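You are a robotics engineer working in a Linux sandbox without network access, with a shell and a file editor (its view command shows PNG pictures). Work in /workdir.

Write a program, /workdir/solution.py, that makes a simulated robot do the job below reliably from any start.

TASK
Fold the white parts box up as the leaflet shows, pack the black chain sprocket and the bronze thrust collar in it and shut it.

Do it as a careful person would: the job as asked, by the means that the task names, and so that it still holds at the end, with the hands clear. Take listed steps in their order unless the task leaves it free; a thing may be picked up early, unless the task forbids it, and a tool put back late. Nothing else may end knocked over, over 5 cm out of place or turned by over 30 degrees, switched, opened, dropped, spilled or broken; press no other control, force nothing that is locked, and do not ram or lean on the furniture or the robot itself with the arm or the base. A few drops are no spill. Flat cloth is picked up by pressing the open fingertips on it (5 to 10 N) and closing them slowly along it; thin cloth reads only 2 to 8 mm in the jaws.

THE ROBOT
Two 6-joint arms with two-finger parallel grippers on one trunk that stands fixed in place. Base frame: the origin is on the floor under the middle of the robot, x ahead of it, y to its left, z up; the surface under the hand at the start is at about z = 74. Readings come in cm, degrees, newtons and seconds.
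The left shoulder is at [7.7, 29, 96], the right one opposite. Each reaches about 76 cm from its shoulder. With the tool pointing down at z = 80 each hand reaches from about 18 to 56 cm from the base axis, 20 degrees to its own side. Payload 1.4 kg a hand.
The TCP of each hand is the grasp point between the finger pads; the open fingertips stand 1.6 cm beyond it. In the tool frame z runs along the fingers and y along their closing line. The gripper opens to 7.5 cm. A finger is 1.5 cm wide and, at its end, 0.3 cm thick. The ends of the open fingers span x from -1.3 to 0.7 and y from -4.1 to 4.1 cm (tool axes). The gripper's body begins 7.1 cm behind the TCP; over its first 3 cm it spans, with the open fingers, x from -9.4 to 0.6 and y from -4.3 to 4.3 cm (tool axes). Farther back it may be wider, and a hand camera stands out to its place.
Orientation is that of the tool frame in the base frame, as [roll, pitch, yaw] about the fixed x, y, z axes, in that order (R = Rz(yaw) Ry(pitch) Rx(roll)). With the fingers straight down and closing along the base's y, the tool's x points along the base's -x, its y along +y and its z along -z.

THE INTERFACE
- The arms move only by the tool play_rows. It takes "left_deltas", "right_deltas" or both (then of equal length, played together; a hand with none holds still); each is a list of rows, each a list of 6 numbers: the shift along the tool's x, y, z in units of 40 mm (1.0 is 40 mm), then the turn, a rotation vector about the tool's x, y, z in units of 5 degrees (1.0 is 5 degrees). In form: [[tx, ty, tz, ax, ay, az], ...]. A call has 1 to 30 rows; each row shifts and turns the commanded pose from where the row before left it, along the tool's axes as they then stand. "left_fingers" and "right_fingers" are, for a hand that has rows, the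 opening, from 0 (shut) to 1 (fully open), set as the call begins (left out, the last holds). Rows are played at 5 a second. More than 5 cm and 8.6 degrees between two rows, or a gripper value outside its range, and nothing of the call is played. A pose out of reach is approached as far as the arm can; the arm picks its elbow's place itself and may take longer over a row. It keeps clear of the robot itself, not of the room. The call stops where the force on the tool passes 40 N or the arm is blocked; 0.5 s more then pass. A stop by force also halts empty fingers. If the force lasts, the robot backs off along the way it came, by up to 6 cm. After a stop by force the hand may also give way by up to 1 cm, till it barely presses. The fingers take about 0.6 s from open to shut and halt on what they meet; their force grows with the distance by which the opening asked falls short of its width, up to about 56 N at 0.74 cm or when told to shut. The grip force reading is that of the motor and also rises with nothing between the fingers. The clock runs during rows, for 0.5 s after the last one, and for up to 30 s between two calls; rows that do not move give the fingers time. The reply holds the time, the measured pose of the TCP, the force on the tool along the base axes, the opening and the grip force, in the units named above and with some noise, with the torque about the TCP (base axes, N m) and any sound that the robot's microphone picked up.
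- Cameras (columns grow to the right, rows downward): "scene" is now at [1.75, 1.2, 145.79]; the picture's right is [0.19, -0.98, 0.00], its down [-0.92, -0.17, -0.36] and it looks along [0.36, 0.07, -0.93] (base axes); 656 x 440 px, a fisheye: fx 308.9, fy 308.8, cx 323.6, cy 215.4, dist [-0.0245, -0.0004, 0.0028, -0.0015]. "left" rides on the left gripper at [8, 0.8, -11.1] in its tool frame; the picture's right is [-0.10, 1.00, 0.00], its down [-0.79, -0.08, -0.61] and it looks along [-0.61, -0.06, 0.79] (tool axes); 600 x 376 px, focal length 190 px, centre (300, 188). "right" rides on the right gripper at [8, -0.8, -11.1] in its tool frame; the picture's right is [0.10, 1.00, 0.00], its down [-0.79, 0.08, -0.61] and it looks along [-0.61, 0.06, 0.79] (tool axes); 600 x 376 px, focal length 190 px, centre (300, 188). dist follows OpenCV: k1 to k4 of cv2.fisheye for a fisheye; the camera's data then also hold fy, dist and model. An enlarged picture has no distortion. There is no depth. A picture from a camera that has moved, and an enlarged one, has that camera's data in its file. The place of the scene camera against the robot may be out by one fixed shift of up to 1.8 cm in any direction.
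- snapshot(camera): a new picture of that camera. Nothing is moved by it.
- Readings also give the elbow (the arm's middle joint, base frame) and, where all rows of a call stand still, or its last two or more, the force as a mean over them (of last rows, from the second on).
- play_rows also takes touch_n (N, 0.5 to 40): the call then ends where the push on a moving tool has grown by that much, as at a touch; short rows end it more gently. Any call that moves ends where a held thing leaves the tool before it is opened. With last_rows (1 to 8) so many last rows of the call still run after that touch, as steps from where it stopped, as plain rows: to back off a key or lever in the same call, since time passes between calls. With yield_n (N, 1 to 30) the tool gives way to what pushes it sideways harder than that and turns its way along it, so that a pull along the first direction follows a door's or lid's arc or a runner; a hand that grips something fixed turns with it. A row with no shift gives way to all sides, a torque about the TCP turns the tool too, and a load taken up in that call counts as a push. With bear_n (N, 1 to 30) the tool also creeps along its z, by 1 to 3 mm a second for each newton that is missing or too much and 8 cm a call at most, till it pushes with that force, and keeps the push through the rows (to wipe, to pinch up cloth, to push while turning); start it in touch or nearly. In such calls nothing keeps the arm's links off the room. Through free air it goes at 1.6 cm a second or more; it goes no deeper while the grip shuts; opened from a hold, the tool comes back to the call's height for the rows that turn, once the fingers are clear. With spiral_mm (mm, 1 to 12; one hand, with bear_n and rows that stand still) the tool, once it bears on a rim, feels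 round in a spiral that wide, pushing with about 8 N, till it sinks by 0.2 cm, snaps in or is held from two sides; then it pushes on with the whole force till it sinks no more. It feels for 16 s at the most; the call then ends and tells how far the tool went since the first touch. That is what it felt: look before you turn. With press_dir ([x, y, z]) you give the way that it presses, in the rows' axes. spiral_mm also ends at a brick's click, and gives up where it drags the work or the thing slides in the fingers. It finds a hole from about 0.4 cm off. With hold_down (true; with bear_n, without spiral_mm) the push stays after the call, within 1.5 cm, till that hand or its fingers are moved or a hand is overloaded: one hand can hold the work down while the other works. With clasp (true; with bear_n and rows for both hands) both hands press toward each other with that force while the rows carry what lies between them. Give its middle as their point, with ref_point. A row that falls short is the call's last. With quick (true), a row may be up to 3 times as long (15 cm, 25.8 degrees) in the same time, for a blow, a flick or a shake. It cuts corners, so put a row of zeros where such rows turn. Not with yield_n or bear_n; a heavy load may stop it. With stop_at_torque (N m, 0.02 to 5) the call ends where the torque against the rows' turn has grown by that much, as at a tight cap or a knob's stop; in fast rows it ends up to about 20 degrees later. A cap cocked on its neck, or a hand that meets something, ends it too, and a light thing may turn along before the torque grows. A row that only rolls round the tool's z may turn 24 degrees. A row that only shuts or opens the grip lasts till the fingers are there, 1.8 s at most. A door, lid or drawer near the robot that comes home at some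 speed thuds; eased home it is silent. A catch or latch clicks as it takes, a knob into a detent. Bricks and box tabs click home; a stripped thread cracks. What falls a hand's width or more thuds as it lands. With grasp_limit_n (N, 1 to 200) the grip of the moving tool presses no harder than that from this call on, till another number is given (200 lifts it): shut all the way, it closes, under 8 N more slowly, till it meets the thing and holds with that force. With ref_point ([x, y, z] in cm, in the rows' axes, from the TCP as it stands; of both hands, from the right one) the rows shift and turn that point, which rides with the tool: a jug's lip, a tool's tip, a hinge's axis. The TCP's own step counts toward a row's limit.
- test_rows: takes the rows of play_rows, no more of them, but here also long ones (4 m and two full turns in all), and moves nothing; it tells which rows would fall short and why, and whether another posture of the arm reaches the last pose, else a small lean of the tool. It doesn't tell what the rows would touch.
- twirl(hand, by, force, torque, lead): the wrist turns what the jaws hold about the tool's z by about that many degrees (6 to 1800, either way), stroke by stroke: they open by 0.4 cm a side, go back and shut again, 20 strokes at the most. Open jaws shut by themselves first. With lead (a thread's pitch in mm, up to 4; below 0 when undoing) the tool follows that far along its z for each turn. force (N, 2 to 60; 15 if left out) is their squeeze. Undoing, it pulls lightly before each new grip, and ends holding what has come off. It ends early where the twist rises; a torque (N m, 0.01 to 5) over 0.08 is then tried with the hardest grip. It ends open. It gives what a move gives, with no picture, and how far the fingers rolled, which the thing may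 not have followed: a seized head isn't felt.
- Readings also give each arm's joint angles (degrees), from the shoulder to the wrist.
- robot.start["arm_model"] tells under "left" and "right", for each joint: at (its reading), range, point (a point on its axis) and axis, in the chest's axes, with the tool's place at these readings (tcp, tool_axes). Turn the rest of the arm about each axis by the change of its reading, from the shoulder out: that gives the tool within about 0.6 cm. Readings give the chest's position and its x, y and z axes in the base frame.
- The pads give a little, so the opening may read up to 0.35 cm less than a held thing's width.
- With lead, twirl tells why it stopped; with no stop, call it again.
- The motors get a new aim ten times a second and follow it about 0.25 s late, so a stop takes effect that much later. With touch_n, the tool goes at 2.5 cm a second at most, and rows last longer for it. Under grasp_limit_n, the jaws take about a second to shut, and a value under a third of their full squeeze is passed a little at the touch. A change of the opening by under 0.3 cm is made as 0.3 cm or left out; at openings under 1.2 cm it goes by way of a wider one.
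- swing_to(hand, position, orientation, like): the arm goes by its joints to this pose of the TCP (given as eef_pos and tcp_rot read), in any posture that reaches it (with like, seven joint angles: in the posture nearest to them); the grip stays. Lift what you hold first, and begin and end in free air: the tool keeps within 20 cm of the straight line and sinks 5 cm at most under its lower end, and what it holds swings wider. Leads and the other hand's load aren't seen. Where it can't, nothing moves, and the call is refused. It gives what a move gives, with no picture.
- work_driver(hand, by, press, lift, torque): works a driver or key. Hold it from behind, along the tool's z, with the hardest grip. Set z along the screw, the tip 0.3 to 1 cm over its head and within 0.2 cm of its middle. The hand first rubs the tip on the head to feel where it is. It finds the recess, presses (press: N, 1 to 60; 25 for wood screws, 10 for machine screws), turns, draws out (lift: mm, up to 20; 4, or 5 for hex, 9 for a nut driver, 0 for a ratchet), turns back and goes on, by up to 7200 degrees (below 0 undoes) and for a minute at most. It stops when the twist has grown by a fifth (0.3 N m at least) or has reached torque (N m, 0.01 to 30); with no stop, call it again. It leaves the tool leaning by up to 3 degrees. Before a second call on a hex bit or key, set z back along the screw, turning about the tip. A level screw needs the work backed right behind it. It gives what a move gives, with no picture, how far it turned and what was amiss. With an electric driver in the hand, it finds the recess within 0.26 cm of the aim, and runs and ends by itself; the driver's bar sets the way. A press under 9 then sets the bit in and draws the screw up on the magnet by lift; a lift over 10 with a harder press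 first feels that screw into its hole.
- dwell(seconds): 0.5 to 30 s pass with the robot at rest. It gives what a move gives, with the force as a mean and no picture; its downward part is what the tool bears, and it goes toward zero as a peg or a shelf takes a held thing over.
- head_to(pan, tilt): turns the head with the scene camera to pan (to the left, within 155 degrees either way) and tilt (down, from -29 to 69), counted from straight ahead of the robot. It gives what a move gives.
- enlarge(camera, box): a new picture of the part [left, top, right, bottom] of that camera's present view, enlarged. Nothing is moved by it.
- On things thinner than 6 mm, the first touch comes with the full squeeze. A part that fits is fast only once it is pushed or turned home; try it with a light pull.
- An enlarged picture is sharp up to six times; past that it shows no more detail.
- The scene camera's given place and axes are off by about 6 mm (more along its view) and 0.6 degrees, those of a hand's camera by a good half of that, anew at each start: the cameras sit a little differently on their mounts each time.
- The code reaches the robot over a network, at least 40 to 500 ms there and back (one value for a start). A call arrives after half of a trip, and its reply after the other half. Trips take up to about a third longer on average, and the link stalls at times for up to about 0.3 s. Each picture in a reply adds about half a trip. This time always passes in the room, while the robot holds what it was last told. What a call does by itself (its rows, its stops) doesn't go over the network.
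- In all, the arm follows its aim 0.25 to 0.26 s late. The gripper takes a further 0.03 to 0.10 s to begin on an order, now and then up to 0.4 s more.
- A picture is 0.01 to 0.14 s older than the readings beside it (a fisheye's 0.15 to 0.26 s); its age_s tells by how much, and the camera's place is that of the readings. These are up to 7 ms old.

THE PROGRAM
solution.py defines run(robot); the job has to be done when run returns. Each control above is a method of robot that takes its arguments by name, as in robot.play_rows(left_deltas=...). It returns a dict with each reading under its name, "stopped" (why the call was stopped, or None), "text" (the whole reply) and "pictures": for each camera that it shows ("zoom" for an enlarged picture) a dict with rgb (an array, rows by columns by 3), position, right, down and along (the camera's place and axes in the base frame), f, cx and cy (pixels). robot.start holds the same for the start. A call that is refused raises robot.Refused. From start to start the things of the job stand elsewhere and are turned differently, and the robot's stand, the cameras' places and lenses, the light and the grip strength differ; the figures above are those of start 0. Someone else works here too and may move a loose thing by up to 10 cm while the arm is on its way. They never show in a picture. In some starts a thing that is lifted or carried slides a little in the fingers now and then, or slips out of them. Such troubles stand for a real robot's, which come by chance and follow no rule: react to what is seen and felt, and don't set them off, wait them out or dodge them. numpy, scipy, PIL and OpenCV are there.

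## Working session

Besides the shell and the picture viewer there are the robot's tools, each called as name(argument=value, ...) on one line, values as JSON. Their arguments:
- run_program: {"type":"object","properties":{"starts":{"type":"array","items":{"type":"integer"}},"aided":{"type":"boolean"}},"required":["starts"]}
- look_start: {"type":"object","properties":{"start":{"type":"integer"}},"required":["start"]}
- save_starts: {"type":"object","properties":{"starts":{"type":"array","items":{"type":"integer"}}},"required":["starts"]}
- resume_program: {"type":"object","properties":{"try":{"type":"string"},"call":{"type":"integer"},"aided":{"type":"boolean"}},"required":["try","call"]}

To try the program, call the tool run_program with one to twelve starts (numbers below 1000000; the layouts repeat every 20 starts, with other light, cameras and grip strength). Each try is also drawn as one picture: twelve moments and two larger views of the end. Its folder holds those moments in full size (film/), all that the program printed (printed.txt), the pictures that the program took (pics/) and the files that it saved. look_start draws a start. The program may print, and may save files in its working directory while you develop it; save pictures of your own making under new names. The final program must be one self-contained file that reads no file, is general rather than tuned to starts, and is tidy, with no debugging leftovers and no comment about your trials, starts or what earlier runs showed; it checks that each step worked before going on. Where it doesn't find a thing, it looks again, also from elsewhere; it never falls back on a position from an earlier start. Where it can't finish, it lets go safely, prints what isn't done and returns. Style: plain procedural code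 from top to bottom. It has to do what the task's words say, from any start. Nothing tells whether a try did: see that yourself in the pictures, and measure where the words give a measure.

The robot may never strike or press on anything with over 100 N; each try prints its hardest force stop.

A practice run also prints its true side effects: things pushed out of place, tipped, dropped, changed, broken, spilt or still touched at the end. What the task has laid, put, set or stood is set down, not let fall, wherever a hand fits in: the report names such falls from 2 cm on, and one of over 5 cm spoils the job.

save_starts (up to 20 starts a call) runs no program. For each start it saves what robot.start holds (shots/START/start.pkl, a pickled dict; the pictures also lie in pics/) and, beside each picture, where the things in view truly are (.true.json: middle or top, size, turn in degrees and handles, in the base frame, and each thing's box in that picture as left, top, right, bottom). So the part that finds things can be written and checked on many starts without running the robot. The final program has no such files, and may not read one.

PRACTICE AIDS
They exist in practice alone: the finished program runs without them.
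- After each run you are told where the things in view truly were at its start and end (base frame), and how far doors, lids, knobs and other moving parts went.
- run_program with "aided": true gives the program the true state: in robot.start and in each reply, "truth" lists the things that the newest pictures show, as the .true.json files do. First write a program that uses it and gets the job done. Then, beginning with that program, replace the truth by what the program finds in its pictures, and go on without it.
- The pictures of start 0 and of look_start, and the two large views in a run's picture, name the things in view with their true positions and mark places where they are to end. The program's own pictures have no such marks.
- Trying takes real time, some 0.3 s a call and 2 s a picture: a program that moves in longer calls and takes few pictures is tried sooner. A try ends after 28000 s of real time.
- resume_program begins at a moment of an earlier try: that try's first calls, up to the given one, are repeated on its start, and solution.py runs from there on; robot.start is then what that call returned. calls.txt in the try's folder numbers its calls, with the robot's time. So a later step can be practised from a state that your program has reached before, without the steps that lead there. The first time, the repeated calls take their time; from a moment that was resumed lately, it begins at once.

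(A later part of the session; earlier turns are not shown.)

```bash
cd /workdir && cat src/e_*.py src/f_*.py
```

```text
# ---------------------------------------------------------------- placing the box within the arms' reach

def room_gap(points):
    """Distance from the robot's own base plate, from the leaflet and from the higher bench at the table's end."""
    x, y, z = np.moveaxis(points, -1, 0)
    plate = np.stack([x - 17.8, z - 86.5], -1)
    plate = norm(np.maximum(plate, 0)) + np.minimum(plate.max(-1), 0)
    along, behind, up = np.moveaxis((points - S.leaflet.foot) @ S.leaflet.axes, -1, 0)
    leaflet = np.max([-behind, abs(along) - S.leaflet.half_width, up - 32], 0) - 0.7
    return np.min([plate, leaflet, np.max([S.table_edge + 26 - x, y - S.table_end - 3, z - 100], 0)], 0)


def parts_gap(points):
    """Distance from the parts that lie on the table."""
    gaps = [norm(points - [*place, TABLE]) - 2.8 for place in S.parts]
    return np.min(gaps + [np.full(points.shape[:-1], 99)], 0)


def blank_rims(boxes):
    """Points along the blank's edges with the box in each of these places."""
    turns, shifts = panel_frames(np.r_[0, 0, 0, S.x[3:]])[:2]
    rim = (np.einsum("nij,nj->ni", turns[EDGE_PANEL], EDGE) + shifts[EDGE_PANEL])[::8]
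    return (spin(2, boxes[:, None, 2]) @ rim[..., None])[..., 0] + np.c_[boxes[:, :2], 0 * boxes[:, 0]][:, None]


def margins(way, boxes):
    """How easily (1 is enough) the arms take a way's poses with the box in each of these places."""
    turn, shift = spin(2, boxes[:, None, 2]), np.c_[boxes[:, :2], np.full(len(boxes), TABLE)][:, None]
    aims = []
    for arm, poses, _ in way.poses:
        points, R = map(np.array, zip(*poses))
        aims.append(aims_for(arm, (turn @ points[..., None])[..., 0] + shift, turn @ R))
    margin = np.min([slack(arm, q).min(1) / 4 for (arm, _, _), q in zip(way.poses, aims)], 0)
    for group in np.array_split(np.nonzero(margin > 0)[0], len(boxes) // 100 + 1):
        if not len(group):
            continue
        bodies = [balls(arm, q[group], opening) for (arm, _, opening), q in zip(way.poses, aims)]
        gaps = [(np.minimum(room_gap(centres), parts_gap(centres)) - radii).min((1, 2)) for centres, radii in bodies]
        if len(bodies) == 2:
            (a, radii), (b, _) = bodies
            gaps.append((norm(a[:, :, :, None] - b[:, :, None]) - radii[:, None] - radii).min((1, 2, 3)) - 4.5)
        margin[group] = np.minimum(margin[group], np.min(gaps, 0))
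    return margin


def blank_margins(boxes):
    """How well (1 is enough) the blank lies on the table and clear of other things in these places."""
    points = blank_rims(boxes)
    height = points[..., 2] - TABLE
    under_plate = np.where(height < 4, 5, 1) * (points[..., 0] < 25)
    gaps = np.minimum(room_gap(points + under_plate[..., None] * [1, 0, 0]), parts_gap(points) - 1.2 - 0.9 * height)
    spine = spin(2, boxes[:, None, 2])[..., :2, :2] @ np.array(mirrored([(6, -14), (6, 24)]))[..., None]
    on_table = spine[..., 0] + boxes[:, None, :2] - [S.table_edge, S.table_end]
    return np.minimum(gaps.min(1), on_table.min((1, 2)))


SLIP = 0.2  # how much farther pressing fingertips go than the blank under them


def walls_up():
    return [s for s in (-1, 1) if angle(("side", s)) > 60]


def ways_to_shift():
    """Holds for moving the box: on a side wall or, while there is none, on its floor."""
    holds = [(np.array([s * 8, 0, 3.2]), pointing(heading)) for s in walls_up() for heading in (90, 270)]
    holds = holds or [(np.array([0, 0, 0.3]), pointing(heading)) for heading in (0, 90, 180, 270)]
    return [SimpleNamespace(arm=arm, hold=(point, R), ready=(np.r_[point[:2], 9], R),
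                            poses=[(arm, [(point, R), (np.r_[point[:2], 9], R)], 6)])
            for arm in S.arms.values() for point, R in holds]


def drag(way, goal):
    """Slides the flat blank there under the open fingertips."""
    shift, press = np.r_[goal[:2] - S.x[:2], 0], 9
    touch_down(way.arm, way.hold, press)
    way.arm.force = 0.6 * press * shift / max(norm(shift), 3) - [0, 0, press]
    S.x[POSE] += (1 + SLIP) * shift
    move(way.arm, [way.hold])
    move(way.arm, [way.hold], force=[0, 0, -press], rows=2)
    move(way.arm, [(way.hold[0] + [0, 0, 0.3], way.hold[1])], force=[0, 0, 0], rows=2)
    S.x[POSE] -= SLIP * shift
    forget(POSE, [2.2, 2.2, 0.1])


def carry(way, goal):
    """Slides and turns the box there by a side wall."""
    move(way.arm, [way.hold], opening=5)
    move(way.arm, [way.hold], opening=0, rows=4, grasp_limit_n=45)
    if way.arm.opening > 1:
        raise Failed("the side wall isn't in the fingers")
    S.x[POSE] = goal
    move(way.arm, [way.hold], turn_speed=20)
    move(way.arm, [way.hold], opening=4, rows=2)
    forget(POSE, [1.2, 1.2, 0.07])


def station(ways):
    """The best of these ways to do a step, after moving the box to where there is a good one."""
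    for least in (1, 0.7, 0.5, 0.4, 0.3, 0.2):
        here = S.x[None, POSE]
        ease = [margins(way, here)[0] for way in ways]
        if min(max(ease), blank_margins(here)[0] + 1.5) > least or angle("back") > 40:
            return ways[np.argmax(ease)]
        yaws = S.x[2] + np.radians(np.arange(-48, 49, 8) if walls_up() else 0)
        boxes = np.stack(np.meshgrid(np.arange(26, 47, 1.5), np.arange(-12, 36, 3.0), yaws), -1).reshape(-1, 3)
        boxes = boxes[(blank_margins(boxes) > 0.7) & (blank_margins((boxes + here) / 2) > min(0, *blank_margins(here)))]
        holds = ways_to_shift()
        ends = boxes + (0 if walls_up() else SLIP) * (boxes - here)
        reach = np.array([np.minimum(margins(hold, ends), margins(hold, here)) for hold in holds])
        suited = reach.max(0) > 0.7
        if not suited.any():
            break
        score = 100 * suited - 0.025 * norm(boxes[:, :2] - here[:, :2]) - abs(boxes[:, 2] - here[:, 2])
        for step, weight in zip([ways] + S.next_steps, (1, 0.5, 0.5, 0.5, 0.5)):
            ease = np.max([margins(way, boxes[suited]) for way in step], 0)
            score[suited] += weight * np.clip(ease, -10 * (step is ways), 2.5)
            suited[suited] = ease > 1.5
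        hold = holds[reach[:, score.argmax()].argmax()]
        travel(hold.arm, *hold.ready, OPEN)
        look(hold.arm)
        (carry if walls_up() else drag)(hold, boxes[score.argmax()])
        move(hold.arm, [hold.ready])
        look(hold.arm)
    raise Failed("the box can't be brought within reach")


def arrive(ways):
    """The way to do a step, with its hand over its place and the box seen from there."""
    for least in (0.45, 0.25, 0):
        last = S.way if S.doubt and any(way is S.way for way in ways) else None
        S.way = way = last or station(ways)
        travel(way.arm, *way.ready, OPEN)
        look(way.arm)
        if margins(way, S.x[None, POSE])[0] > least or angle("back") > 40:
            return way
    raise Failed("the box doesn't stay within reach")


# ---------------------------------------------------------------- looking about

HEAD_POSES = ((10, 62), (-10, 55), (30, 68))  # pan and tilt


def picture(camera):
    return make_view(camera, S.robot.snapshot(camera=camera)["pictures"][camera])


def overview(pan, tilt):
    """A picture of the table from the head, with both arms out of the way."""
    for arm in S.arms.values():
        park(arm)
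    read(S.robot.head_to(pan=pan, tilt=tilt))
    return picture("scene")


def from_above(view, xs, ys, height=0):
    """The picture's colours on a level grid over the table, the grid, and where it is in view."""
    points = np.stack(np.meshgrid(xs, ys, TABLE + height, indexing="ij"), -1)[:, :, 0]
    eye, axes, _ = camera_pose(view, S.x)
    pixels = project(view, eye, axes, points)
    colours = cv2.remap(view.rgb, pixels.astype(np.float32), None, cv2.INTER_LINEAR) + 5.0
    return colours, points[..., :2], in_plain_view(view, S.x, eye, points, pixels)


def largest(mask):
    mask = cv2.morphologyEx(mask.astype(np.uint8), cv2.MORPH_OPEN, np.ones((3, 3)))
    _, labels, stats, _ = cv2.connectedComponentsWithStats(mask, connectivity=4)
    if len(stats) < 2:
        raise Failed("the table and the leaflet aren't seen")
    return labels == 1 + stats[1:, cv2.CC_STAT_AREA].argmax()


def survey(view):
    """Finds the table's near and right edges and the leaflet's foot, by their tints beside the blank's."""
    colours, grid, _ = from_above(view, np.arange(8, 85, 0.5), np.arange(-55, 65, 0.5))
    warmth = colours[..., 0] / colours[..., 2]
    warmth /= np.median(warmth[norm(grid - S.x[:2]) < 7])
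    wood = largest(warmth > 1.3)
    S.table_edge = np.percentile(grid[wood.argmax(0), 0, 0][wood.sum(0) > 40], 30)
    S.table_end = np.median(grid[0, wood.argmax(1), 1][wood.sum(1) > 40])
    hull = cv2.convexHull(grid[largest((warmth < 0.87) & (grid[..., 0] > S.table_edge + 10))].astype(np.float32))
    corners = cv2.approxPolyDP(hull, 1.2, True)[:, 0]
    sides = np.roll(corners, -1, axis=0) - corners
    k = np.argmin(sides[:, 1] + corners[:, 0] + sides[:, 0] / 2)
    S.leaflet = SimpleNamespace(foot=np.r_[corners[k] + sides[k] / 2, TABLE], half_width=norm(sides[k]) / 2 + 2,
                                axes=spin(2, np.arctan2(sides[k, 1], sides[k, 0])) @ spin(0, np.radians(-20)))


def find_discs(view, xs, ys, least=0.29):
    """The places of round, dark or yellow things of the parts' size on the table, the plainest first."""
    colours, grid, free = from_above(view, xs, ys, 0.5)
    light = np.log(np.dstack([colours, (colours[..., 2] / colours[..., 0]) ** 1.6]))
    across, along = np.meshgrid(*[np.arange(-4.5, 4.6, xs[1] - xs[0])] * 2)
    radius, sector = np.hypot(across, along), np.arctan2(across, along) // (np.pi / 4) % 8

    def mean(image, zone):
        return cv2.filter2D(image, -1, zone / zone.sum(), borderType=cv2.BORDER_REPLICATE)

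    inside = [mean(light, (abs(radius - 1.9) < 0.6) & (sector == k)) for k in range(8)]
    around = [mean(light, (abs(radius - 3.4) < 0.6) & (sector == k)) for k in range(8)]
    contrast = np.sort(np.minimum(np.subtract(around, inside), 1), 0)
    score = (contrast[:2].mean(0) + contrast.mean(0)).max(-1) / 2 * (mean(free * 1.0, radius < 3.2) > 0.9)
    places = []
    while score.max() > least and len(places) < 3:
        best = grid.reshape(-1, 2)[score.argmax()]
        weight = np.maximum(score - 0.8 * score.max(), 0) * (norm(grid - best) < 2)
        places.append((grid * weight[..., None]).sum((0, 1)) / weight.sum())
        score[norm(grid - best) < 5] = 0
    return places


def find_box(shift, turn):
    """Finds the box from the head, up to so many cm and degrees from where it is thought to be."""
    for pan, tilt in HEAD_POSES:
        view, before = overview(pan, tilt), S.x.copy()
        S.x = search_pose(view, S.x, shift, turn, 1.4, S.doubt)
        forget(POSE, [2, 2, 0.08])
        if see(view, S.doubt):
            S.doubt, S.way = {name: (angle(name) - 15, angle(name) + 15) for name in S.doubt}, None
            return view
        S.x = before
    raise Failed("the box isn't found")


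def find_parts(count):
    """Finds up to so many parts on the table from the head, and lists the darker one first."""
    S.parts = []
    for pan, tilt in HEAD_POSES * (count > 0):
        view = overview(pan, tilt)
        places = find_discs(view, np.arange(S.table_edge, 75, 0.4), np.arange(S.table_end, 55, 0.4))
        places = [place for place in places if room_gap(np.r_[place, TABLE]) > 1 and norm(place - S.x[:2]) > 9][:count]
        places.sort(key=lambda place: from_above(view, *(place[:, None] + np.arange(-2, 2.1)))[0][..., 0].mean())
        S.parts = max(S.parts, places, key=len)
        if len(places) == count:
            return


def look(arm):
    """Finds the box and the angles of the creases in doubt with this hand's camera, if need be from higher up."""
    aim, seen = arm.aim, see(picture(arm.hand), S.doubt)
    if not seen:
        rise(arm, pose_at(arm, aim)[0][2] - TABLE + 6)
        seen = see(picture(arm.hand), S.doubt)
        glide(arm, aim)
    if not seen:
        raise Failed("the box isn't seen")
    S.doubt = {}


def calibrate(arm):
    """Learns how a hand and its camera are off their readings, by looking at the blank in several ways."""
    side, found = -arm.sign, 0
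    middle = np.array([31, side * np.clip(side * S.x[1], -2, 28), TABLE + 10])
    for shift, turn, lean, towards in (([0, 3, 3], 0, 0, 0), ([3, 6, 0], -70, 15, 180), ([-1, 0, 0], 15, 20, 90),
                                       ([-2, 5, -2], -80, 15, 0)):
        glide(arm, aims_for(arm, middle + np.multiply(shift, [1, side, 1]),
                            pointing(180 + side * turn, lean, side * towards)), opening=OPEN)
        view = picture(arm.hand)
        fit_fingertips(view)
        found += see(view, {}, roughly=found < 2)
    park(arm)
    if found < 2:
        raise Failed(f"the {arm.hand} hand's camera doesn't make out the blank")


def get_ready(robot):
    """Parks the arms and finds the things on the table."""
    S.robot, S.arms = robot, {hand: make_arm(robot.start, hand) for hand in HANDS}
    S.safe_height, S.next_steps, S.parts, S.doubt, S.way, S.heard = 8, [], [], {}, None, ""
    S.table_edge, S.table_end, S.leaflet = 10, -100, SimpleNamespace(foot=0, axes=np.eye(3), half_width=0)
    read(robot.start)
    start_estimate(38, 15, 0)
    for arm in S.arms.values():
        swing(arm, parked(arm, 0))
    survey(find_box(22, 180))
    find_parts(2)
    if len(S.parts) < 2:
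        raise Failed("a part isn't found")
```

```bash
cd /workdir && cat src/g_*.py src/h_*.py
```

```text
# ---------------------------------------------------------------- folding flaps that lie on the table

KEPT = 0.59  # the share of a bend that a crease keeps when it has been held for some seconds
HOLD_ROWS = 22
MOST_LEAN = 42
PINCH_LEAN = -12


def arc(start, end, step=5.5):
    return np.linspace(start, end, int(abs(end - start) / step) + 2)


def expect(name, degrees):
    """Notes about where a crease should now rest, and that the box may have shifted."""
    S.x[SLOT[name]] = np.radians(degrees)
    loosen(POSE, [0.75, 0.75, 0.03])


def leaning(work, lean):
    """The tool with its fingers closing across the crease and its top leaning inwards."""
    return pointing(work.heading, lean, np.degrees(np.arctan2(-work.out[1], -work.out[0])))


def slope(work, degrees):
    return work.out * np.cos(np.radians(degrees)) + [0, 0, np.sin(np.radians(degrees))]


def pinned(work, inside, lean, opening, up=0):
    """The pose with the inner fingertip on the card, that far inside the crease."""
    point = work.origin - inside * work.out + [0, 0, 2 * HALF_CARD + up]
    return point + slope(work, lean) * opening / 2, leaning(work, lean)


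def on_flap(work, radius, degrees):
    """The pose with the fingers along the flap."""
    return work.origin + [0, 0, HALF_CARD] + radius * slope(work, degrees), leaning(work, degrees - 90)


def ways_to_fold(name, low_only=False):
    """Each hand and heading that might work across this flap's crease."""
    _, at, out, outline = PANELS[name]
    ways, out = [], np.array([*out, 0.0])
    for arm in S.arms.values():
        for heading in (90, 270) if out[0] else (0, 180):
            along = [0, 22 * (name[0] == "wing"), 0] + 3.2 * (name == "flap") * pointing(heading)[:, 0]
            work = SimpleNamespace(arm=arm, name=name, heading=heading, out=out, origin=along + [*at, 0],
                                   length=((np.array(outline) - at) @ out[:2]).max())
            poses = [pinned(work, 1, -7, OPEN), pinned(work, 2, -3, OPEN, 10), pinned(work, 1, MOST_LEAN, 6.5)]
            if not low_only:
                poses += [on_flap(work, r, 90 + PINCH_LEAN) for r in (2, 8)] + [pinned(work, 4.4, 32, 1.5)]
                poses += [on_flap(work, 2.5, 90 + MOST_LEAN), round_edge(work, 22)[0]]
            work.poses, work.ready = [(arm, poses, 6)], poses[1]
            ways.append(work)
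    return ways


def pin(work, inside, lean, force):
    """Sets the open fingers across the flap and presses the inner one on the card."""
    move(work.arm, [pinned(work, inside, lean, OPEN, up) for up in (6, 1)], opening=OPEN)
    move(work.arm, [pinned(work, inside, lean, OPEN, -0.3)], speed=2, force=[0, 0, -4], rows=4)
    move(work.arm, [pinned(work, inside, lean, OPEN)], force=[0, 0, -force], rows=6)


def unpin(work, inside, lean):
    move(work.arm, [pinned(work, inside, max(lean - 6, -2), OPEN)], opening=OPEN, force=[0, 0, -4], rows=3)
    move(work.arm, [pinned(work, inside, 15, OPEN, 4)], force=[0, 0, 0])
    expect(work.name, 25)


def pick_up(work, tilt):
    """Spans a flat flap with the fingertips, one in its crease and one at its edge, and tips it up."""
    arm, span, away = work.arm, work.length - 0.6, work.origin - to_box(work.arm.base, DOWN)[0]
    far = work.out @ away / norm(away)  # under load the tool tips towards the robot
    lean = np.interp(angle(work.name), [0, 15], [tilt - 4.6 + 0.7 * far, -1])
    with suppress(Failed):
        pin(work, OPEN - 0.55 - work.length, lean, 23 + 3 * far)
        move(arm, [pinned(work, 0.55 + 0.15 * far, lean, span + 0.52)], rows=5, opening=span)
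        for goal, turn_speed in ((4, 7), (MOST_LEAN, 20)):
            if arm.opening > span + 0.07:
                poses, lean = [pinned(work, 0.5, x, span + 0.42 - x / 60) for x in arc(lean, goal)[1:]], goal
                move(arm, poses, turn_speed=turn_speed, force=[0, 0, goal / 10 - 21 - 3 * far])
        if lean == MOST_LEAN:
            move(arm, poses[-1:], force=[0, 0, -13], rows=HOLD_ROWS)
    unpin(work, 0.8, lean)


def prise(work, most):
    """Pins the blank with one fingertip and levers a low flap up with the other, at most to this angle."""
    arm, reach = work.arm, work.length * np.cos(np.radians(angle(work.name)))
    inside = OPEN - 0.55 - reach
    pin(work, inside, -1, 22)
    narrowest = np.cos(np.radians([MOST_LEAN, most - MOST_LEAN])) @ [inside, work.length]
    move(arm, [pinned(work, inside, -1, OPEN - 0.55)], rows=4, opening=narrowest, grasp_limit_n=10)
    gap = max(arm.opening, work.length + 0.5)
    poses = [pinned(work, gap - reach, x, gap - x / 60) for x in arc(4, MOST_LEAN)]
    move(arm, poses[:1], turn_speed=7, force=[0, 0, np.clip(arm.felt[2] - 22, -3, 5) - 22])
    move(arm, poses, force=[0, 0, arm.force[2] + 4])
    move(arm, poses[-1:], force=[0, 0, -14], rows=HOLD_ROWS)
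    unpin(work, gap - reach, MOST_LEAN)


def round_edge(work, degrees):
    """The pose with the fingers round the edge of a flap at this angle, their opening and their depth."""
    R, edge = leaning(work, PINCH_LEAN), on_flap(work, work.length, degrees)[0]
    depth = np.clip(edge[2] - 1, 1, 2.3)
    gap = depth * np.tan(np.radians(90 + PINCH_LEAN - degrees)) + 0.4
    return (edge + depth * R[:, 2] - slope(work, PINCH_LEAN) * gap / 2, R), gap + 2, depth


def bend(work, top):
    """Pinches a raised flap by its edge and bends it that far. Tells whether the fingers got hold of it."""
    (tips, R), opening, depth = round_edge(work, angle(work.name))
    arm, radius = work.arm, work.length - depth
    move(arm, [(tips - (depth + 2) * R[:, 2], R), (tips, R)], opening=opening)
    move(arm, [(tips, R)], opening=0, rows=4, grasp_limit_n=20)
    if arm.opening > 1:
        move(arm, [(tips, R)], opening=opening, rows=2)
        move(arm, [(tips - (depth + 2) * R[:, 2], R)])
        return False
    move(arm, [on_flap(work, radius, x) for x in arc(90 + PINCH_LEAN, top)], force=[0, 0, -4], opening=0, grasp_limit_n=45)
    move(arm, [on_flap(work, radius, top)], rows=HOLD_ROWS)
    move(arm, [on_flap(work, radius, x) for x in arc(top, 90 + PINCH_LEAN)], force=[0, 0, 0])
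    move(arm, [on_flap(work, radius, 90 + PINCH_LEAN)], opening=4, rows=2)
    move(arm, [on_flap(work, work.length + 1, 90 + PINCH_LEAN)])
    expect(work.name, KEPT * top)
    return True


def press_over(work, top):
    """Pins the blank with one fingertip, closes the other over a standing flap and holds it bent."""
    arm = work.arm
    inside = min(OPEN - 0.8 - work.length * np.cos(np.radians(angle(work.name))), 4.5)
    pin(work, inside, 0, 16)
    for degrees, lean, rows in ((90, 15, 3), (122, 32, 3), (top, 32, 30), (122, 32, 3), (70, 10, 3)):
        a, b = np.radians([degrees, lean])
        gap = inside * np.cos(b) + work.length * np.cos(a - b)
        if degrees > 90 + lean:
            gap = (inside * np.sin(a) + HALF_CARD * (1 + np.cos(a))) / np.sin(a - b)
        move(arm, [pinned(work, inside, lean, gap)], opening=gap - 0.2, rows=rows, grasp_limit_n=30)
    move(arm, [pinned(work, inside, 10, gap, 0.5), pinned(work, inside, 0, gap, 6)], force=[0, 0, 0])
    expect(work.name, KEPT * top)


def fold_flap(ways, least, most=172):
    """Raises a flap off the table and overbends it, at most so far, until it stays at no less than this angle."""
    name, top, too_low = ways[0].name, None, 38
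    for tilt in (0, 1.5, -1.5, 3) * 4:
        work = arrive(ways)
        start = angle(name)
        if start > least:
            return
        S.doubt = {name: (0, 120)}
        if start < 13:
            pick_up(work, tilt)
        elif start < too_low:
            prise(work, most)
        elif start < 56:
            too_low = too_low if bend(work, min(most, 90 + MOST_LEAN)) else 56
        else:
            top = min(top + (least + 5 - start) / KEPT if top else (least + 5) / KEPT, most)
            press_over(work, top)
    raise Failed(f"the {name} won't stay up")


# ---------------------------------------------------------------- folding with one hand while the other holds the blank

def on_panel(name, point, angles):
    """A point of the flat blank and its panel's axes, in the box frame, with creases at these angles."""
    x = np.r_[0, 0, 0, S.x[3:]]
    for crease, degrees in angles.items():
        x[SLOT[crease]] = np.radians(degrees)
    turn, shift = (frames[NAMES.index(name)] for frames in panel_frames(x)[:2])
    return turn @ point + shift - [0, 0, TABLE], turn


def on_blank(v, lean):
    """Poses that press on the flat blank at v, leaning towards +v."""
    return [(np.array([0, v, 2 * HALF_CARD]) + 2 * pointing(x)[:, 0], pointing(x, lean, 90)) for x in (0, 180)]


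def at_front(heading, v=-6.9, height=6.1, u=0):
    """The pose that presses on the rolled wall, with the backs of the fingers nearly level."""
    return np.array([u, v, height]), pointing(heading, 38, heading + 180)


def over(pose):
    """The pose drawn back along the fingers until they clear the walls."""
    point, R = pose
    return point - R[:, 2] * (8 - point[2]) / -R[2, 2], R


def hold_blank(way):
    holder = other(way.arm)
    travel(holder, *over(way.hold), 0, alone=False)
    touch_down(holder, way.hold, 12)


def release_blank(way):
    move(other(way.arm), [(way.hold[0] + [0, 0, 0.5], way.hold[1])], force=[0, 0, 0], rows=2)
    move(other(way.arm), [over(way.hold)])
    park(other(way.arm))


EAR_START = 32  # closing the open fingers at this angle takes a straight ear along
EAR_END = 147
EAR_LEAST = {-1: 78, 1: 81}  # front and back; a back ear that stands out farther jams the back wall


def on_ear(work, degrees, up=0):
    """The pose with the fingers astride the ear's top edge."""
    _, s, t = work.name
    point, turn = on_panel(work.name, [s * (11.3 + up), t * 11.1, 0], {work.name: degrees, ("side", s): 82 + up})
    x, z = np.array([0, work.facing, 0]), np.array([-s, 0, 0])
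    return point, turn @ np.c_[x, np.cross(z, x), z]


def ways_to_turn(ear, holds):
    """Each way to turn an ear while the other hand takes one of these holds."""
    ways = []
    for arm, facing, hold in product(S.arms.values(), (-1, 1), holds):
        way = SimpleNamespace(arm=arm, name=ear, facing=facing, hold=hold)
        held, free = [on_ear(way, x) for x in (EAR_START, 90, EAR_END)], [on_ear(way, x, 6) for x in (EAR_START, 90)]
        way.poses, way.ready = [(arm, held + free, 3.5), (other(arm), [hold] * 3 + [over(hold)] * 2, 0)], free[0]
        ways.append(way)
    return ways


def fold_ear(ways):
    """Turns an ear in by its top edge and overbends it until it stays nearly square to its wall."""
    name, rest = ways[0].name, KEPT * EAR_END
    for _ in range(4):
        way = arrive(ways)
        arm = way.arm
        if angle(name) > EAR_LEAST[name[2]]:
            return
        start = max(angle(name), EAR_START)
        S.doubt = {name: (0, 115)}
        hold_blank(way)
        move(arm, [on_ear(way, start, up) for up in (6, 3, 0)], opening=OPEN if start < 60 else 4)
        move(arm, [on_ear(way, start)], opening=0, rows=4, grasp_limit_n=20)
        move(arm, [on_ear(way, x) for x in arc(start, EAR_END, 7.5)], turn_speed=40, rows=(EAR_END - start) // 7.5 + 27)
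        move(arm, [on_ear(way, x) for x in arc(EAR_END, rest, 7.5)], turn_speed=40)
        move(arm, [on_ear(way, rest)], opening=3.5, rows=2)
        move(arm, [on_ear(way, rest, 6)])
        release_blank(way)
        expect(name, rest)
    raise Failed(f"the {name} won't stay in")


def mend_ears(_):
    """Turns the back ears in again where they have opened."""
    for ear in (("ear", s, 1) for s in (-1, 1)):
        if angle(ear) < EAR_LEAST[1]:
            fold_ear(ways_to_turn(ear, [at_front(x) for x in (70, 90, 110)]))


# The roll (the sum of the angles of the wall top's two creases), the tool's lean, its opening and its push.
ROLL_PATH = ((45, -40, 5, 0), (70, -40, 5.6, 1.5), (95, -35, 6, 3), (115, -28, 5.8, 4), (130, -20, 5.2, 5),
             (140, -14, 4.6, 5), (150, -8, 3.6, 5))
PLATE = np.array([-8, 0, -6])  # where the gripper's base meets a wall that stands between the fingers


def rocked(way, lean, roll):
    """The tool across the front wall, tipped along it so that its base comes to lie over the wall's top."""
    return leaning(way, lean) @ spin(1, np.radians(np.interp(roll, [45, 140], [0, 24])))


def behind(way, front, roll, lean=-40, opening=0):
    """The pose with the inner fingertip behind the inner wall, or under its end while that is low."""
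    lead = np.interp(roll, [0, 18, 45, 100], [0, 9, 9, 0])
    edge = on_panel("inner", [way.side * np.interp(front, [0, 70], [0, 5.6]), -19.2, -HALF_CARD],
                    {"front": front, "top": roll / 2 - lead, "inner": roll / 2 + lead})[0]
    downward = -slope(way, max(front + roll, 103 + lean))
    point = edge + downward * min(2, (edge[2] - 0.4) / max(-downward[2], 0.01))
    return point + slope(way, lean) * (opening / 2 + 0.25 * (front + roll < 140)), rocked(way, lean, roll)


def astride(way, up=0):
    """The pose with the fingers astride the rolled wall and the gripper's base on its top."""
    return np.array([5.6 * way.side, -7.33, 2.3 + up]), rocked(way, 0, 180)


def on_ears(height):
    """The pose with the backs of the fingers across both back ears."""
    return at_front(270, 5.6, height)


def ways_to_roll():
    ways = []
    for arm, side in product(S.arms.values(), (-1, 1)):
        way = SimpleNamespace(arm=arm, heading=90 - 90 * side, out=np.array([0, -1.0, 0]), side=side)
        way.ready = np.array([0, -15, 10]), leaning(way, -15)
        poses = [way.ready, behind(way, 0, 18), behind(way, 45, 30), astride(way), astride(way, 6.5)]
        poses += [behind(way, 90, *state[:3]) for state in ROLL_PATH[::2]]
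        way.poses = [(arm, poses, 3.5), (other(arm), [on_ears(9.5)] + [on_ears(5.4)] * (len(poses) - 1), 6)]
        ways.append(way)
    return ways


def hold_sides(holder):
    """Presses on both back ears and draws them together, which stands the side walls upright."""
    travel(holder, *on_ears(9.5), OPEN, alone=False)
    look(holder)
    touch_down(holder, on_ears(6.3), 6)
    for opening, height in ((6.7, 6), (5.9, 5.7), (5.2, 5.4)):
        move(holder, [on_ears(height)], opening=opening, force=[0, 0, -12], rows=4)


def raise_front(way):
    """Gets the inner fingertip behind the inner wall and lifts the front wall by it."""
    arm, front, roll = way.arm, angle("front"), angle("top") + angle("inner")
    opening = 6 * (front > 35)
    point, R = behind(way, front, roll, opening=opening)
    move(arm, [(point + [0, -4, 5], R)], opening=opening, rows=6)
    move(arm, [(point + [0, -2.5, 0.3], R), (point, R)], speed=6)
    states = [(x, roll + (x - front) / 5) for x in arc(front, 70, 12)]
    move(arm, [behind(way, *state, opening=opening) for state in states], speed=5)
    for wider in (2.5, 5) * (not opening):
        move(arm, [behind(way, *states[-1], opening=wider)], opening=wider)


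def snap_tabs(way):
    """Bears on the wall's top and pinches the wall again and again till the tabs drop in. Tells whether they did."""
    arm, (point, R) = way.arm, astride(way)
    top, S.heard = (point + R @ (PLATE - TIP), R), ""
    move(arm, [astride(way, 0.3)], opening=0, rows=8, force=[0, 0, -3], grasp_limit_n=15)
    for push, squeeze in ((15, 20), (22, 20), (22, 30), (26, 20), (26, 45), (29, 30), (29, 45)):
        for opening in (0, 1.5):
            with suppress(Failed):
                move(arm, [top], PLATE, 1, rows=5, force=[0, 0, -push], opening=opening, grasp_limit_n=squeeze)
        if "click" in S.heard:
            break
    move(arm, [top], PLATE, rows=3, force=[0, 0, 0])
    return "click" in S.heard


def roll_over(way):
    """Raises the front wall and rolls the inner wall down over the ears until its tabs click."""
    arm, holder = way.arm, other(way.arm)
    path = [state for state in ROLL_PATH if state[0] > angle("top") + angle("inner")]
    hold_sides(holder)
    S.doubt = {"front": (0, 92), "inner": (0, 130)}
    raise_front(way)
    S.x[[SLOT["front"], SLOT["top"], SLOT["inner"]]] = np.radians([52, 35, 72])  # where they spring back to
    for roll, lean, opening, push in path:
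        move(arm, [behind(way, 90, roll, lean, opening)], speed=3, rows=3, force=[0, 0, -push], opening=opening)
    home = snap_tabs(way)
    move(arm, [astride(way)], opening=3, rows=3)
    for roll, lean, opening, _ in ROLL_PATH[:1:-1] * (not home):
        move(arm, [behind(way, 90, roll, lean, opening)], opening=opening)
    move(arm, [astride(way, 7)])
    move(holder, [on_ears(5.6)], force=[0, 0, 0], rows=2)
    move(holder, [on_ears(9.5)])
    park(holder)
    if not home:
        raise Failed("the tabs haven't clicked")


def roll_front(ways):
    """Makes the double front wall, unless it stands already: without its tabs it would lean far out."""
    way = arrive(ways)
    if angle("front") < 85:
        roll_over(way)
    for name in (("side", -1), ("side", 1), ("ear", -1, -1), ("ear", 1, -1)):
        S.x[SLOT[name]] = np.pi / 2
    S.x[[SLOT["top"], SLOT["inner"]]] = np.radians([84, 96])
    S.doubt = {("ear", s, 1): (60, 100) for s in (-1, 1)}
    expect("front", 90)
```

```bash
cd /workdir && cat src/k_*.py src/l_*.py src/m_*.py src/n_*.py src/z_*.py; cat tmp/run_all.py; cat tmp/run_from.py
```

```text
# ---------------------------------------------------------------- handling the parts

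HUB_GRIP = 0.5  # the fingertips' height for taking a part by its hub, just over its flange


def grips(arm, place, goals=None):
    """The first goal that a part can be carried to, and the least leaning tool for taking it and setting it there."""
    for goal in [place] if goals is None else goals:
        points = np.array([[[*place, TABLE + height], [*goal, TABLE + height]] for height in (HUB_GRIP, 8)])
        back = [np.degrees(np.arctan2(*(arm.base[:2] - end)[::-1])) for end in (place, goal)]
        for lean, turn in product(sorted(range(-15, 56, 5), key=abs), (0, 20, -20, 45, -45, 70, -70)):
            R = np.array([pointing(x + turn, lean, x + turn) for x in back])
            q = aims_for(arm, points, np.stack([R, R]))
            centres, radii = balls(arm, q, OPEN)
            if slack(arm, q).min() > 6 and (room_gap(centres) - radii).min() > 1.2:
                return goal, *R
    raise Failed("a part is out of reach")


def steer(arm, point, R, **options):
    """Goes to a pose and makes up for most of what the arm misses it by. Gives the point aimed at."""
    move(arm, [(point, R)], **options)
    miss = where(arm) - point
    if norm(miss) > 0.3:
        point = point - 0.6 * miss
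        move(arm, [(point, R)])
    return point


def take(arm, k, R):
    """Looks at a part from near by, takes it by its hub and lifts it a little."""
    slant = R[:2, 2] / -R[2, 2]  # leaning fingers have to reach past the hub's axis
    travel(arm, *to_box(np.r_[S.parts[k], TABLE + 8], R), OPEN)
    for height in (5.5, 2.5):
        places = find_discs(picture(arm.hand), *(S.parts[k][:, None] + np.arange(-9, 9, 0.2)))
        places = [place for place in places if norm(place - S.parts[k]) < 4]
        if not places:
            raise Failed("a part isn't where it was")
        S.parts[k] = places[0]
        point, turn = to_box(np.r_[places[0] + slant, TABLE + height], R)
        move(arm, [(point, turn)], speed=6)
    point = steer(arm, point - [0, 0, 1.55 + 0.5 * norm(slant)], turn, speed=4)
    for up in (0, 0.5, 1):
        move(arm, [(point + [0, 0, up], turn)], opening=0, rows=4, grasp_limit_n=15)
        on_hub = arm.opening < 3.5
        move(arm, [(point + [0, 0, up + 0.5 * (not on_hub)], turn)], opening=max(arm.opening + 0.7, 3.6), rows=3)
        if on_hub:
            break
    move(arm, [(point + [0, 0, up - 0.5], turn)], speed=2, force=[0, 0, -3], rows=3)
    for squeeze in (15, 50):
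        move(arm, [(point + [0, 0, up - 0.5], turn)], opening=0, rows=3, grasp_limit_n=squeeze)
    arm.loaded = True
    convey(arm, [(point + [0, 0, 1.2], turn)], speed=4, force=[0, 0, 0])


def convey(arm, poses, **options):
    """Moves the part in the fingers. It may shift in them, but not leave them."""
    for pose in poses:
        try:
            move(arm, [pose], **options)
        except Failed as trouble:
            if "left the tool" not in str(trouble) or arm.opening < 2:
                raise
            move(arm, [pose], **options)
        if arm.opening < 2:
            raise Failed("the part isn't in the fingers")


def set_down(arm, point, R):
    """Lowers the part in the fingers until it bears on what lies at this point, and lets go."""
    convey(arm, [(point + [0, 0, 2], R)], speed=6)
    point = steer(arm, point + [0, 0, 1.6], R) - [0, 0, 1.6 - HUB_GRIP]
    convey(arm, [(point, R)], speed=1.5, force=[0, 0, -4], rows=6)
    move(arm, [(point, R)], force=[0, 0, 0], opening=arm.opening + 1.2, rows=3)
    arm.loaded = False
    move(arm, [(point + [0, 0, 8.5], R)])


def put_aside():
    """Moves the parts to the right, off the blank's way and within easy reach."""
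    arm, rim = S.arms["right"], blank_rims(S.x[None, POSE])[0, :, :2]
    xs, ys = np.arange(S.table_edge + 6, 52), np.arange(max(S.table_end + 6, -33), -10)
    spots = np.stack(np.meshgrid(xs, ys), -1).reshape(-1, 2)
    spots = spots[(abs(norm(spots - arm.base[:2]) - 34) < 11) & (room_gap(np.insert(spots, 2, TABLE, 1)) > 9)
                  & (norm(spots[:, None] - rim).min(1) > 6)]
    for k in np.argsort([place[1] for place in S.parts]):
        place, free = S.parts[k], spots[norm(spots - S.parts[k - 1]) > 9]
        worth = norm(free - [33, 10]) - 0.15 * norm(free - place)
        upright = grips(arm, place)[1][2, 2] < -0.999
        if len(free) and not (upright and norm(place - [33, 10]) > worth.max() - 3):
            spot, start, end = grips(arm, place, free[np.argsort(-worth)[::4]])
            take(arm, k, start)
            convey(arm, [to_box(np.r_[S.parts[k], TABLE + 2.7], start), to_box(np.r_[spot, TABLE + 2.7], end)], speed=12)
            set_down(arm, *to_box(np.r_[spot, TABLE], end))
            S.parts[k] = spot


def ways_to_pack():
    """The two parts side by side on the floor, set in with the fingers closing across the box."""
    ways = []
    for R in map(pointing, (90, 270)):
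        spots = [np.array([u, 0, 2 * HALF_CARD]) + ahead * R[:, 0] for u, ahead in ((-2.9, 0.3), (2.9, 2.4))]
        poses = [(spot + [0, 0, up], R) for spot in spots for up in (HUB_GRIP, 9)]
        ways.append(SimpleNamespace(arm=S.arms["right"], spots=spots, R=R, ready=(np.array([0, 0, 10]), R),
                                    poses=[(S.arms["right"], poses, 4.5)]))
    return ways


def parts_inside(arm):
    """Where, in the box frame, this hand's camera sees parts on the box's floor."""
    places = find_discs(picture(arm.hand), *(S.x[:2, None] + np.arange(-10, 10, 0.2)), 0.45)
    places = [to_box(np.r_[place, TABLE], DOWN)[0] for place in places]
    return [place for place in places if abs(place).max() < 6]


def pack(ways):
    """Sets the parts into the box, one by one, until both are seen in it."""
    for _ in range(4):
        way = arrive(ways)
        arm, inside = way.arm, parts_inside(way.arm)
        if len(inside) >= 2:
            S.parts = []
            return
        if len(S.parts) != 2 - len(inside):
            find_parts(2 - len(inside))
        if not S.parts:
            raise Failed("a part isn't found")
        spot = max(way.spots, key=lambda spot: sum(norm(spot - place) for place in inside))
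        R = grips(arm, S.parts[0])[1]
        take(arm, 0, R)
        convey(arm, [to_box(np.r_[S.parts[0], TABLE + 7.8], R), (spot + [0, 0, 7.5], way.R)], speed=14, turn_speed=40)
        set_down(arm, spot, way.R)
        del S.parts[0]
    raise Failed("the parts aren't seen in the box")


# ---------------------------------------------------------------- shutting the lid

LIFTED = (54, 2, 70)  # the angles of the back wall, the lid and its flap as the lid is held up
PUSH_AT = 6.2  # how far from its hinge the lid is pushed
HOVER = 150  # the lid's slope as its flap is pushed in
WATCH = (-12.5, 10.5)  # from where the other hand watches the lid
# The angles of the back wall and the lid, the tool's lean and its opening.
LID_PATH = ((40, 10, -55, 0), (60, 26, -52, 3.7), (75, 37, -46, OPEN), (92, 47, -42, OPEN), (92, 57, -43, OPEN))


def lid_slope():
    """The lid's angle to the table: 0 where it lies open, 180 where it is shut."""
    return angle("back") + angle("lid")


def lid_end():
    return on_panel("lid", [0, 27.49, 0], {})[0]


def tilted(way, point, lean):
    """A pose of the hand at the lid, which also leans towards the robot to spare its wrist."""
    return point + 1.2 * pointing(way.heading)[:, 0], leaning(way, lean) @ spin(1, -0.2 - 0.007 * abs(lean))


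def by_flap(way, back, lid, flap, radius=2.6):
    """The pose with the fingers along the lid's flap."""
    point = on_panel("flap", [0, 27.49 + radius, 0], {"back": back, "lid": lid, "flap": flap})[0]
    return tilted(way, point, back + lid + flap - 90)


def under_lid(way, end, depth):
    """The pose with the shut fingers that far in under the lid's end."""
    lean = LID_PATH[0][2]
    point, inward = end + 1.8 * slope(way, lean), slope(way, lean - 90)
    return tilted(way, point + inward * min(depth, (point[2] - 1.1) / -inward[2]), lean)


def on_lid(way, back, lid, lean, opening=OPEN):
    """The pose with the inner fingertip on the lid's outer face."""
    point = on_panel("lid", [0, 13.14 + PUSH_AT, -HALF_CARD - 0.15], {"back": back, "lid": lid})[0]
    return tilted(way, point + slope(way, lean) * opening / 2, lean)


def ways_to_shut():
    ways = []
    for arm, heading, turn in product(S.arms.values(), (0, 180), (0, 20)):
        way = SimpleNamespace(arm=arm, name="lid", heading=heading, out=np.array([0, 1.0, 0]))
        way.front = partial(at_front, 90 - turn * np.cos(np.radians(heading)), u=1.2 * np.cos(np.radians(heading)))
        way.ready = tilted(way, [0, 25, 18], 0)
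        poses = [way.ready, by_flap(way, 0, 0, 56), by_flap(way, *LIFTED)]
        poses += [under_lid(way, np.array([0, 26, height]), depth) for height, depth in ((14, -2), (7, -2), (7, 6))]
        poses += [on_lid(way, *state) for state in LID_PATH[::2]] + [on_lid(way, 90, 78, -24), on_lid(way, 90, 90, -12)]
        holder = [way.front(-8, 9)] + [way.front()] * 7 + [way.front(-5.6, 9.5), way.front(-6.4), way.front(*WATCH)]
        way.poses = [(arm, poses, 6), (other(arm), holder, 0)]
        ways.append(way)
    return ways


def lift_lid(way):
    """Lifts the lid by its flap until it stays well clear of the table."""
    arm = way.arm
    for _ in range(3):
        if lid_end()[2] > 4.2 or lid_slope() > 30:
            return
        start = np.array([angle(name) for name in ("back", "lid", "flap")])
        rest = np.array([24, 0, start[2]])
        S.doubt, S.safe_height = {"back": (0, 39), "lid": (0, 15)}, 16
        move(arm, [by_flap(way, *start, radius) for radius in (7, 2.6)], opening=4)
        move(arm, [by_flap(way, *start)], opening=0, rows=4, grasp_limit_n=30)
        move(arm, [by_flap(way, *x) for x in np.linspace(start, LIFTED, 8)], speed=10)
        move(arm, [by_flap(way, *LIFTED)], rows=HOLD_ROWS)
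        move(arm, [by_flap(way, *x) for x in np.linspace(LIFTED, rest, 4)], speed=10)
        move(arm, [by_flap(way, *rest)], opening=4, rows=2)
        move(arm, [by_flap(way, *rest, 7), way.ready])
        expect("back", rest[0])
        look(arm)
    raise Failed("the lid won't stay up")


def inner_tip(way):
    """The tip of the finger that is on the lid, in the tool frame."""
    return TIP - [0, np.sign(way.ready[1][1, 1]) * OPEN / 2, 0]


def turn_lid(way, degrees, rows=6, **options):
    """Turns the hand on the lid about the lid's hinge, to this slope."""
    arm, tip, hinge = way.arm, inner_tip(way), on_panel("lid", [0, 13.14, 0], {})[0]
    point, R = to_box(*pose_at(arm, arm.aim, tip))
    turns = spin(0, np.radians(degrees - way.slope) * np.arange(1, rows + 1) / rows)
    play(arm, aims_for(arm, *to_room(hinge + turns @ (point - hinge), turns @ R), tip), at=tip, **options)
    way.slope, S.x[SLOT["lid"]] = degrees, np.radians(degrees - angle("back"))


def watch_lid(way, **ranges):
    """Looks at the lid with the other hand's camera, these creases being in doubt. Gives its slope."""
    loosen(POSE, [0.6, 0.6, 0.02])
    if not see(picture(other(way.arm).hand), ranges):
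        raise Failed("the lid isn't seen")
    return lid_slope()


def at_flap(way, degrees):
    """The pose with the other hand's fingertips on the outer face of the flap at this angle."""
    point = on_panel("flap", [0, 27.49 + 3.5, -HALF_CARD], {"flap": degrees})[0]
    return way.front(point[1] - 0.43, point[2] - 0.34)


def swing_lid(way):
    """Pushes the back wall up and the lid over. The outer finger comes to stand behind the wall, as a stop for the box."""
    arm, holder = way.arm, other(way.arm)
    if lid_slope() < 60:
        point, R = under_lid(way, lid_end(), -2)
        move(arm, [(np.r_[point[:2], 16], R), (point, R), under_lid(way, lid_end(), 6)], opening=0)
    S.doubt, S.safe_height = {"back": (18, 90), "lid": (0, 96)}, 20
    for state in LID_PATH:
        move(arm, [on_lid(way, *state)], speed=6, opening=state[3])
    way.slope = HOVER
    S.x[[SLOT["back"], SLOT["lid"], SLOT["ear", -1, 1], SLOT["ear", 1, 1]]] = np.radians([90, state[1], 90, 90])
    move(holder, [way.front(-7.1, 6.9)], force=[0, 0, 0], rows=2)
    move(holder, [way.front(-12, 8), way.front(*WATCH)])


def push_flap(way, depth):
    """Pushes the flap in over the front wall and holds it so while both hands go down with the lid, then lets go."""
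    holder = other(way.arm)
    poses = [at_flap(way, x) for x in arc(min(angle("flap"), 65) - 28, 120 + 16 * depth, 10)]
    move(holder, [way.front(WATCH[0], poses[0][0][2]), poses[0]])
    move(holder, poses[1:], speed=3)
    descent = [to_room(*way.front(depth + np.interp(height, [6, 6.7, 9], [-5.9, -5.4, -5.2]), height))
               for height in np.linspace(poses[-1][0][2], 6, 12)]
    rows = rows_for(holder, aims_for(holder, *map(np.array, zip(*descent))))
    turn_lid(way, 162, len(rows), force=[0, 0, -1], **{holder.hand + "_deltas": rows})
    turn_lid(way, 166, 4, force=[0, 0, -3])
    move(holder, [way.front(-8, 6.6), way.front(-12, 8), way.front(*WATCH)], speed=5)
    turn_lid(way, 169, 3)
    turn_lid(way, HOVER, 10, force=[0, 0, 0])
    S.x[SLOT["back"]] = np.radians(87)


def tuck_flap(way):
    """Works the flap in behind the front wall. Once it is there, the lid no longer rises with the hand."""
    depths = [0, 0.3, 0.6]
    for _ in range(12):
        seen = watch_lid(way, lid=(45, 93), flap=(45, 96))
        if seen > 161:
            return
        way.slope = seen
        if abs(seen - HOVER) > 3:
            turn_lid(way, HOVER)
        elif depths:
            push_flap(way, depths.pop(0))
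        else:
            break
    raise Failed("the flap doesn't go in")


def press_home(way):
    """Presses the lid down flush with the walls or, if it won't stay so, as far as it goes."""
    arm, tip = way.arm, inner_tip(way)
    turn_lid(way, 181, 10)
    S.x[SLOT["flap"]] = np.pi / 2
    point, R = to_box(*pose_at(arm, arm.aim, tip))
    for press in (2.5, 12):
        move(arm, [(point, R)], tip, speed=2, force=[0, 0, -press], rows=HOLD_ROWS + 6)
        move(arm, [(point + [0, 0.3, 2.2], R)], tip, speed=2, force=[0, 0, 0], rows=10)
        if watch_lid(way, lid=(69, 96)) > 176.5:
            break
    move(arm, [(point + [0, 2, 8], R)], tip, rows=12)
    if watch_lid(way, lid=(39, 96)) < 174:
        raise Failed("the lid doesn't stay shut")
    S.doubt, S.safe_height = {}, 11


def shut_lid(ways):
    """Shuts the box; the other hand holds it down at first and then tucks the flap in."""
    way = arrive(ways)
    if lid_slope() > 174:
        return
    holder = other(way.arm)
    travel(holder, *way.front(-8, 9), 0, alone=False)
    touch_down(holder, way.front(), 12)
    loosen(POSE, [0.3, 0.3, 0.02])
    look(way.arm)
    lift_lid(way)
    swing_lid(way)
    flap = S.x[SLOT["flap"]]
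    try:
        tuck_flap(way)
        press_home(way)
    except Failed:
        S.x[SLOT["flap"]] = flap
        raise


# ---------------------------------------------------------------- the job

def list_steps():
    """Each step's name, its function, the ways to do it and the angles for its flap."""
    far = 1 if np.cos(S.x[2]) > 0 else -1
    steps = [("creasing the inner wall", fold_flap, ways_to_fold("inner", low_only=True), 15)]
    steps += [("raising a side wall", fold_flap, ways_to_fold(("side", s)), 74) for s in (far, -far)]
    steps += [("turning an ear in", fold_ear, ways_to_turn(("ear", s, t), on_blank(*hold)))
              for t, hold in ((-1, (20, 10)), (1, (-10.5, -30))) for s in (-far, far)]
    steps += [("rolling the front wall", roll_front, ways_to_roll())]
    steps += [("folding a wing", fold_flap, ways_to_fold(("wing", s)), 89) for s in (far, -far)]
    # The flap is left springy: by pressing on the front wall it keeps the lid shut.
    steps += [("folding the lid's flap", fold_flap, ways_to_fold("flap"), 50, 113)]
    steps += [("checking the back ears", mend_ears, [])]
    return steps + [("packing the parts", pack, ways_to_pack()), ("shutting the lid", shut_lid, ways_to_shut())]


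def let_go():
    """Eases both hands off whatever they touch and parks them."""
    for arm in sorted(S.arms.values(), key=lambda arm: arm.force[2], reverse=True):
        if arm.loaded and arm.opening > 2:
            point, R = pose_at(arm, arm.aim)
            with suppress(Failed):
                move(arm, [to_box(np.r_[point[:2], TABLE + HUB_GRIP], R)], touch_n=8)
        arm.loaded, (point, R) = False, pose_at(arm, arm.aim)
        if point[2] < TABLE + S.safe_height - 0.5:
            with suppress(Failed):
                move(arm, [to_box(point, R)], opening=arm.opening + 2.5, force=[0, 0, 0], rows=3)
                move(arm, [to_box(point - R[:, 2] * min(4, TABLE + S.safe_height - point[2]), R)])
            with suppress(Failed):
                rise(arm, S.safe_height + 1)
        with suppress(Failed):
            park(arm)
        swing(arm, parked(arm, 0))


def attempt(step, *arguments):
    """Does a step; where it goes wrong, lets go, finds everything anew and tries again."""
    for tries_left in reversed(range(6)):
        try:
            return step(*arguments)
        except Failed as trouble:
            if not tries_left:
                raise
            print(f"{trouble}; trying again")
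            let_go()
            with suppress(Failed):
                find_box(12, 30)
            find_parts(len(S.parts))


def run(robot):
    to_do = ["folding the box", "packing the parts", "shutting the lid"]
    try:
        get_ready(robot)
        for arm in S.arms.values():
            attempt(calibrate, arm)
        attempt(put_aside)
        steps = list_steps()
        for k, (_, step, *arguments) in enumerate(steps):
            to_do = [name for name, *_ in steps[k:]]
            S.next_steps = [ways for _, _, ways, *_ in steps[k + 1:] if ways]
            attempt(step, *arguments)
        print("The box is folded, packed and shut.")
    except (Failed, robot.Refused) as trouble:
        print(f"Stopped, because {trouble}. Not done: {', '.join(to_do)}.")
    with suppress(Failed, robot.Refused):
        let_go()
def run(robot):
    global RETRY, AIDED
    RETRY=True; AIDED=False
    finish(lambda:(begin(robot),do_steps(0,99)))
def run(robot):
    def body():
        restore(robot,pick(robot)); do_steps(FIRST)
    finish(body)
```

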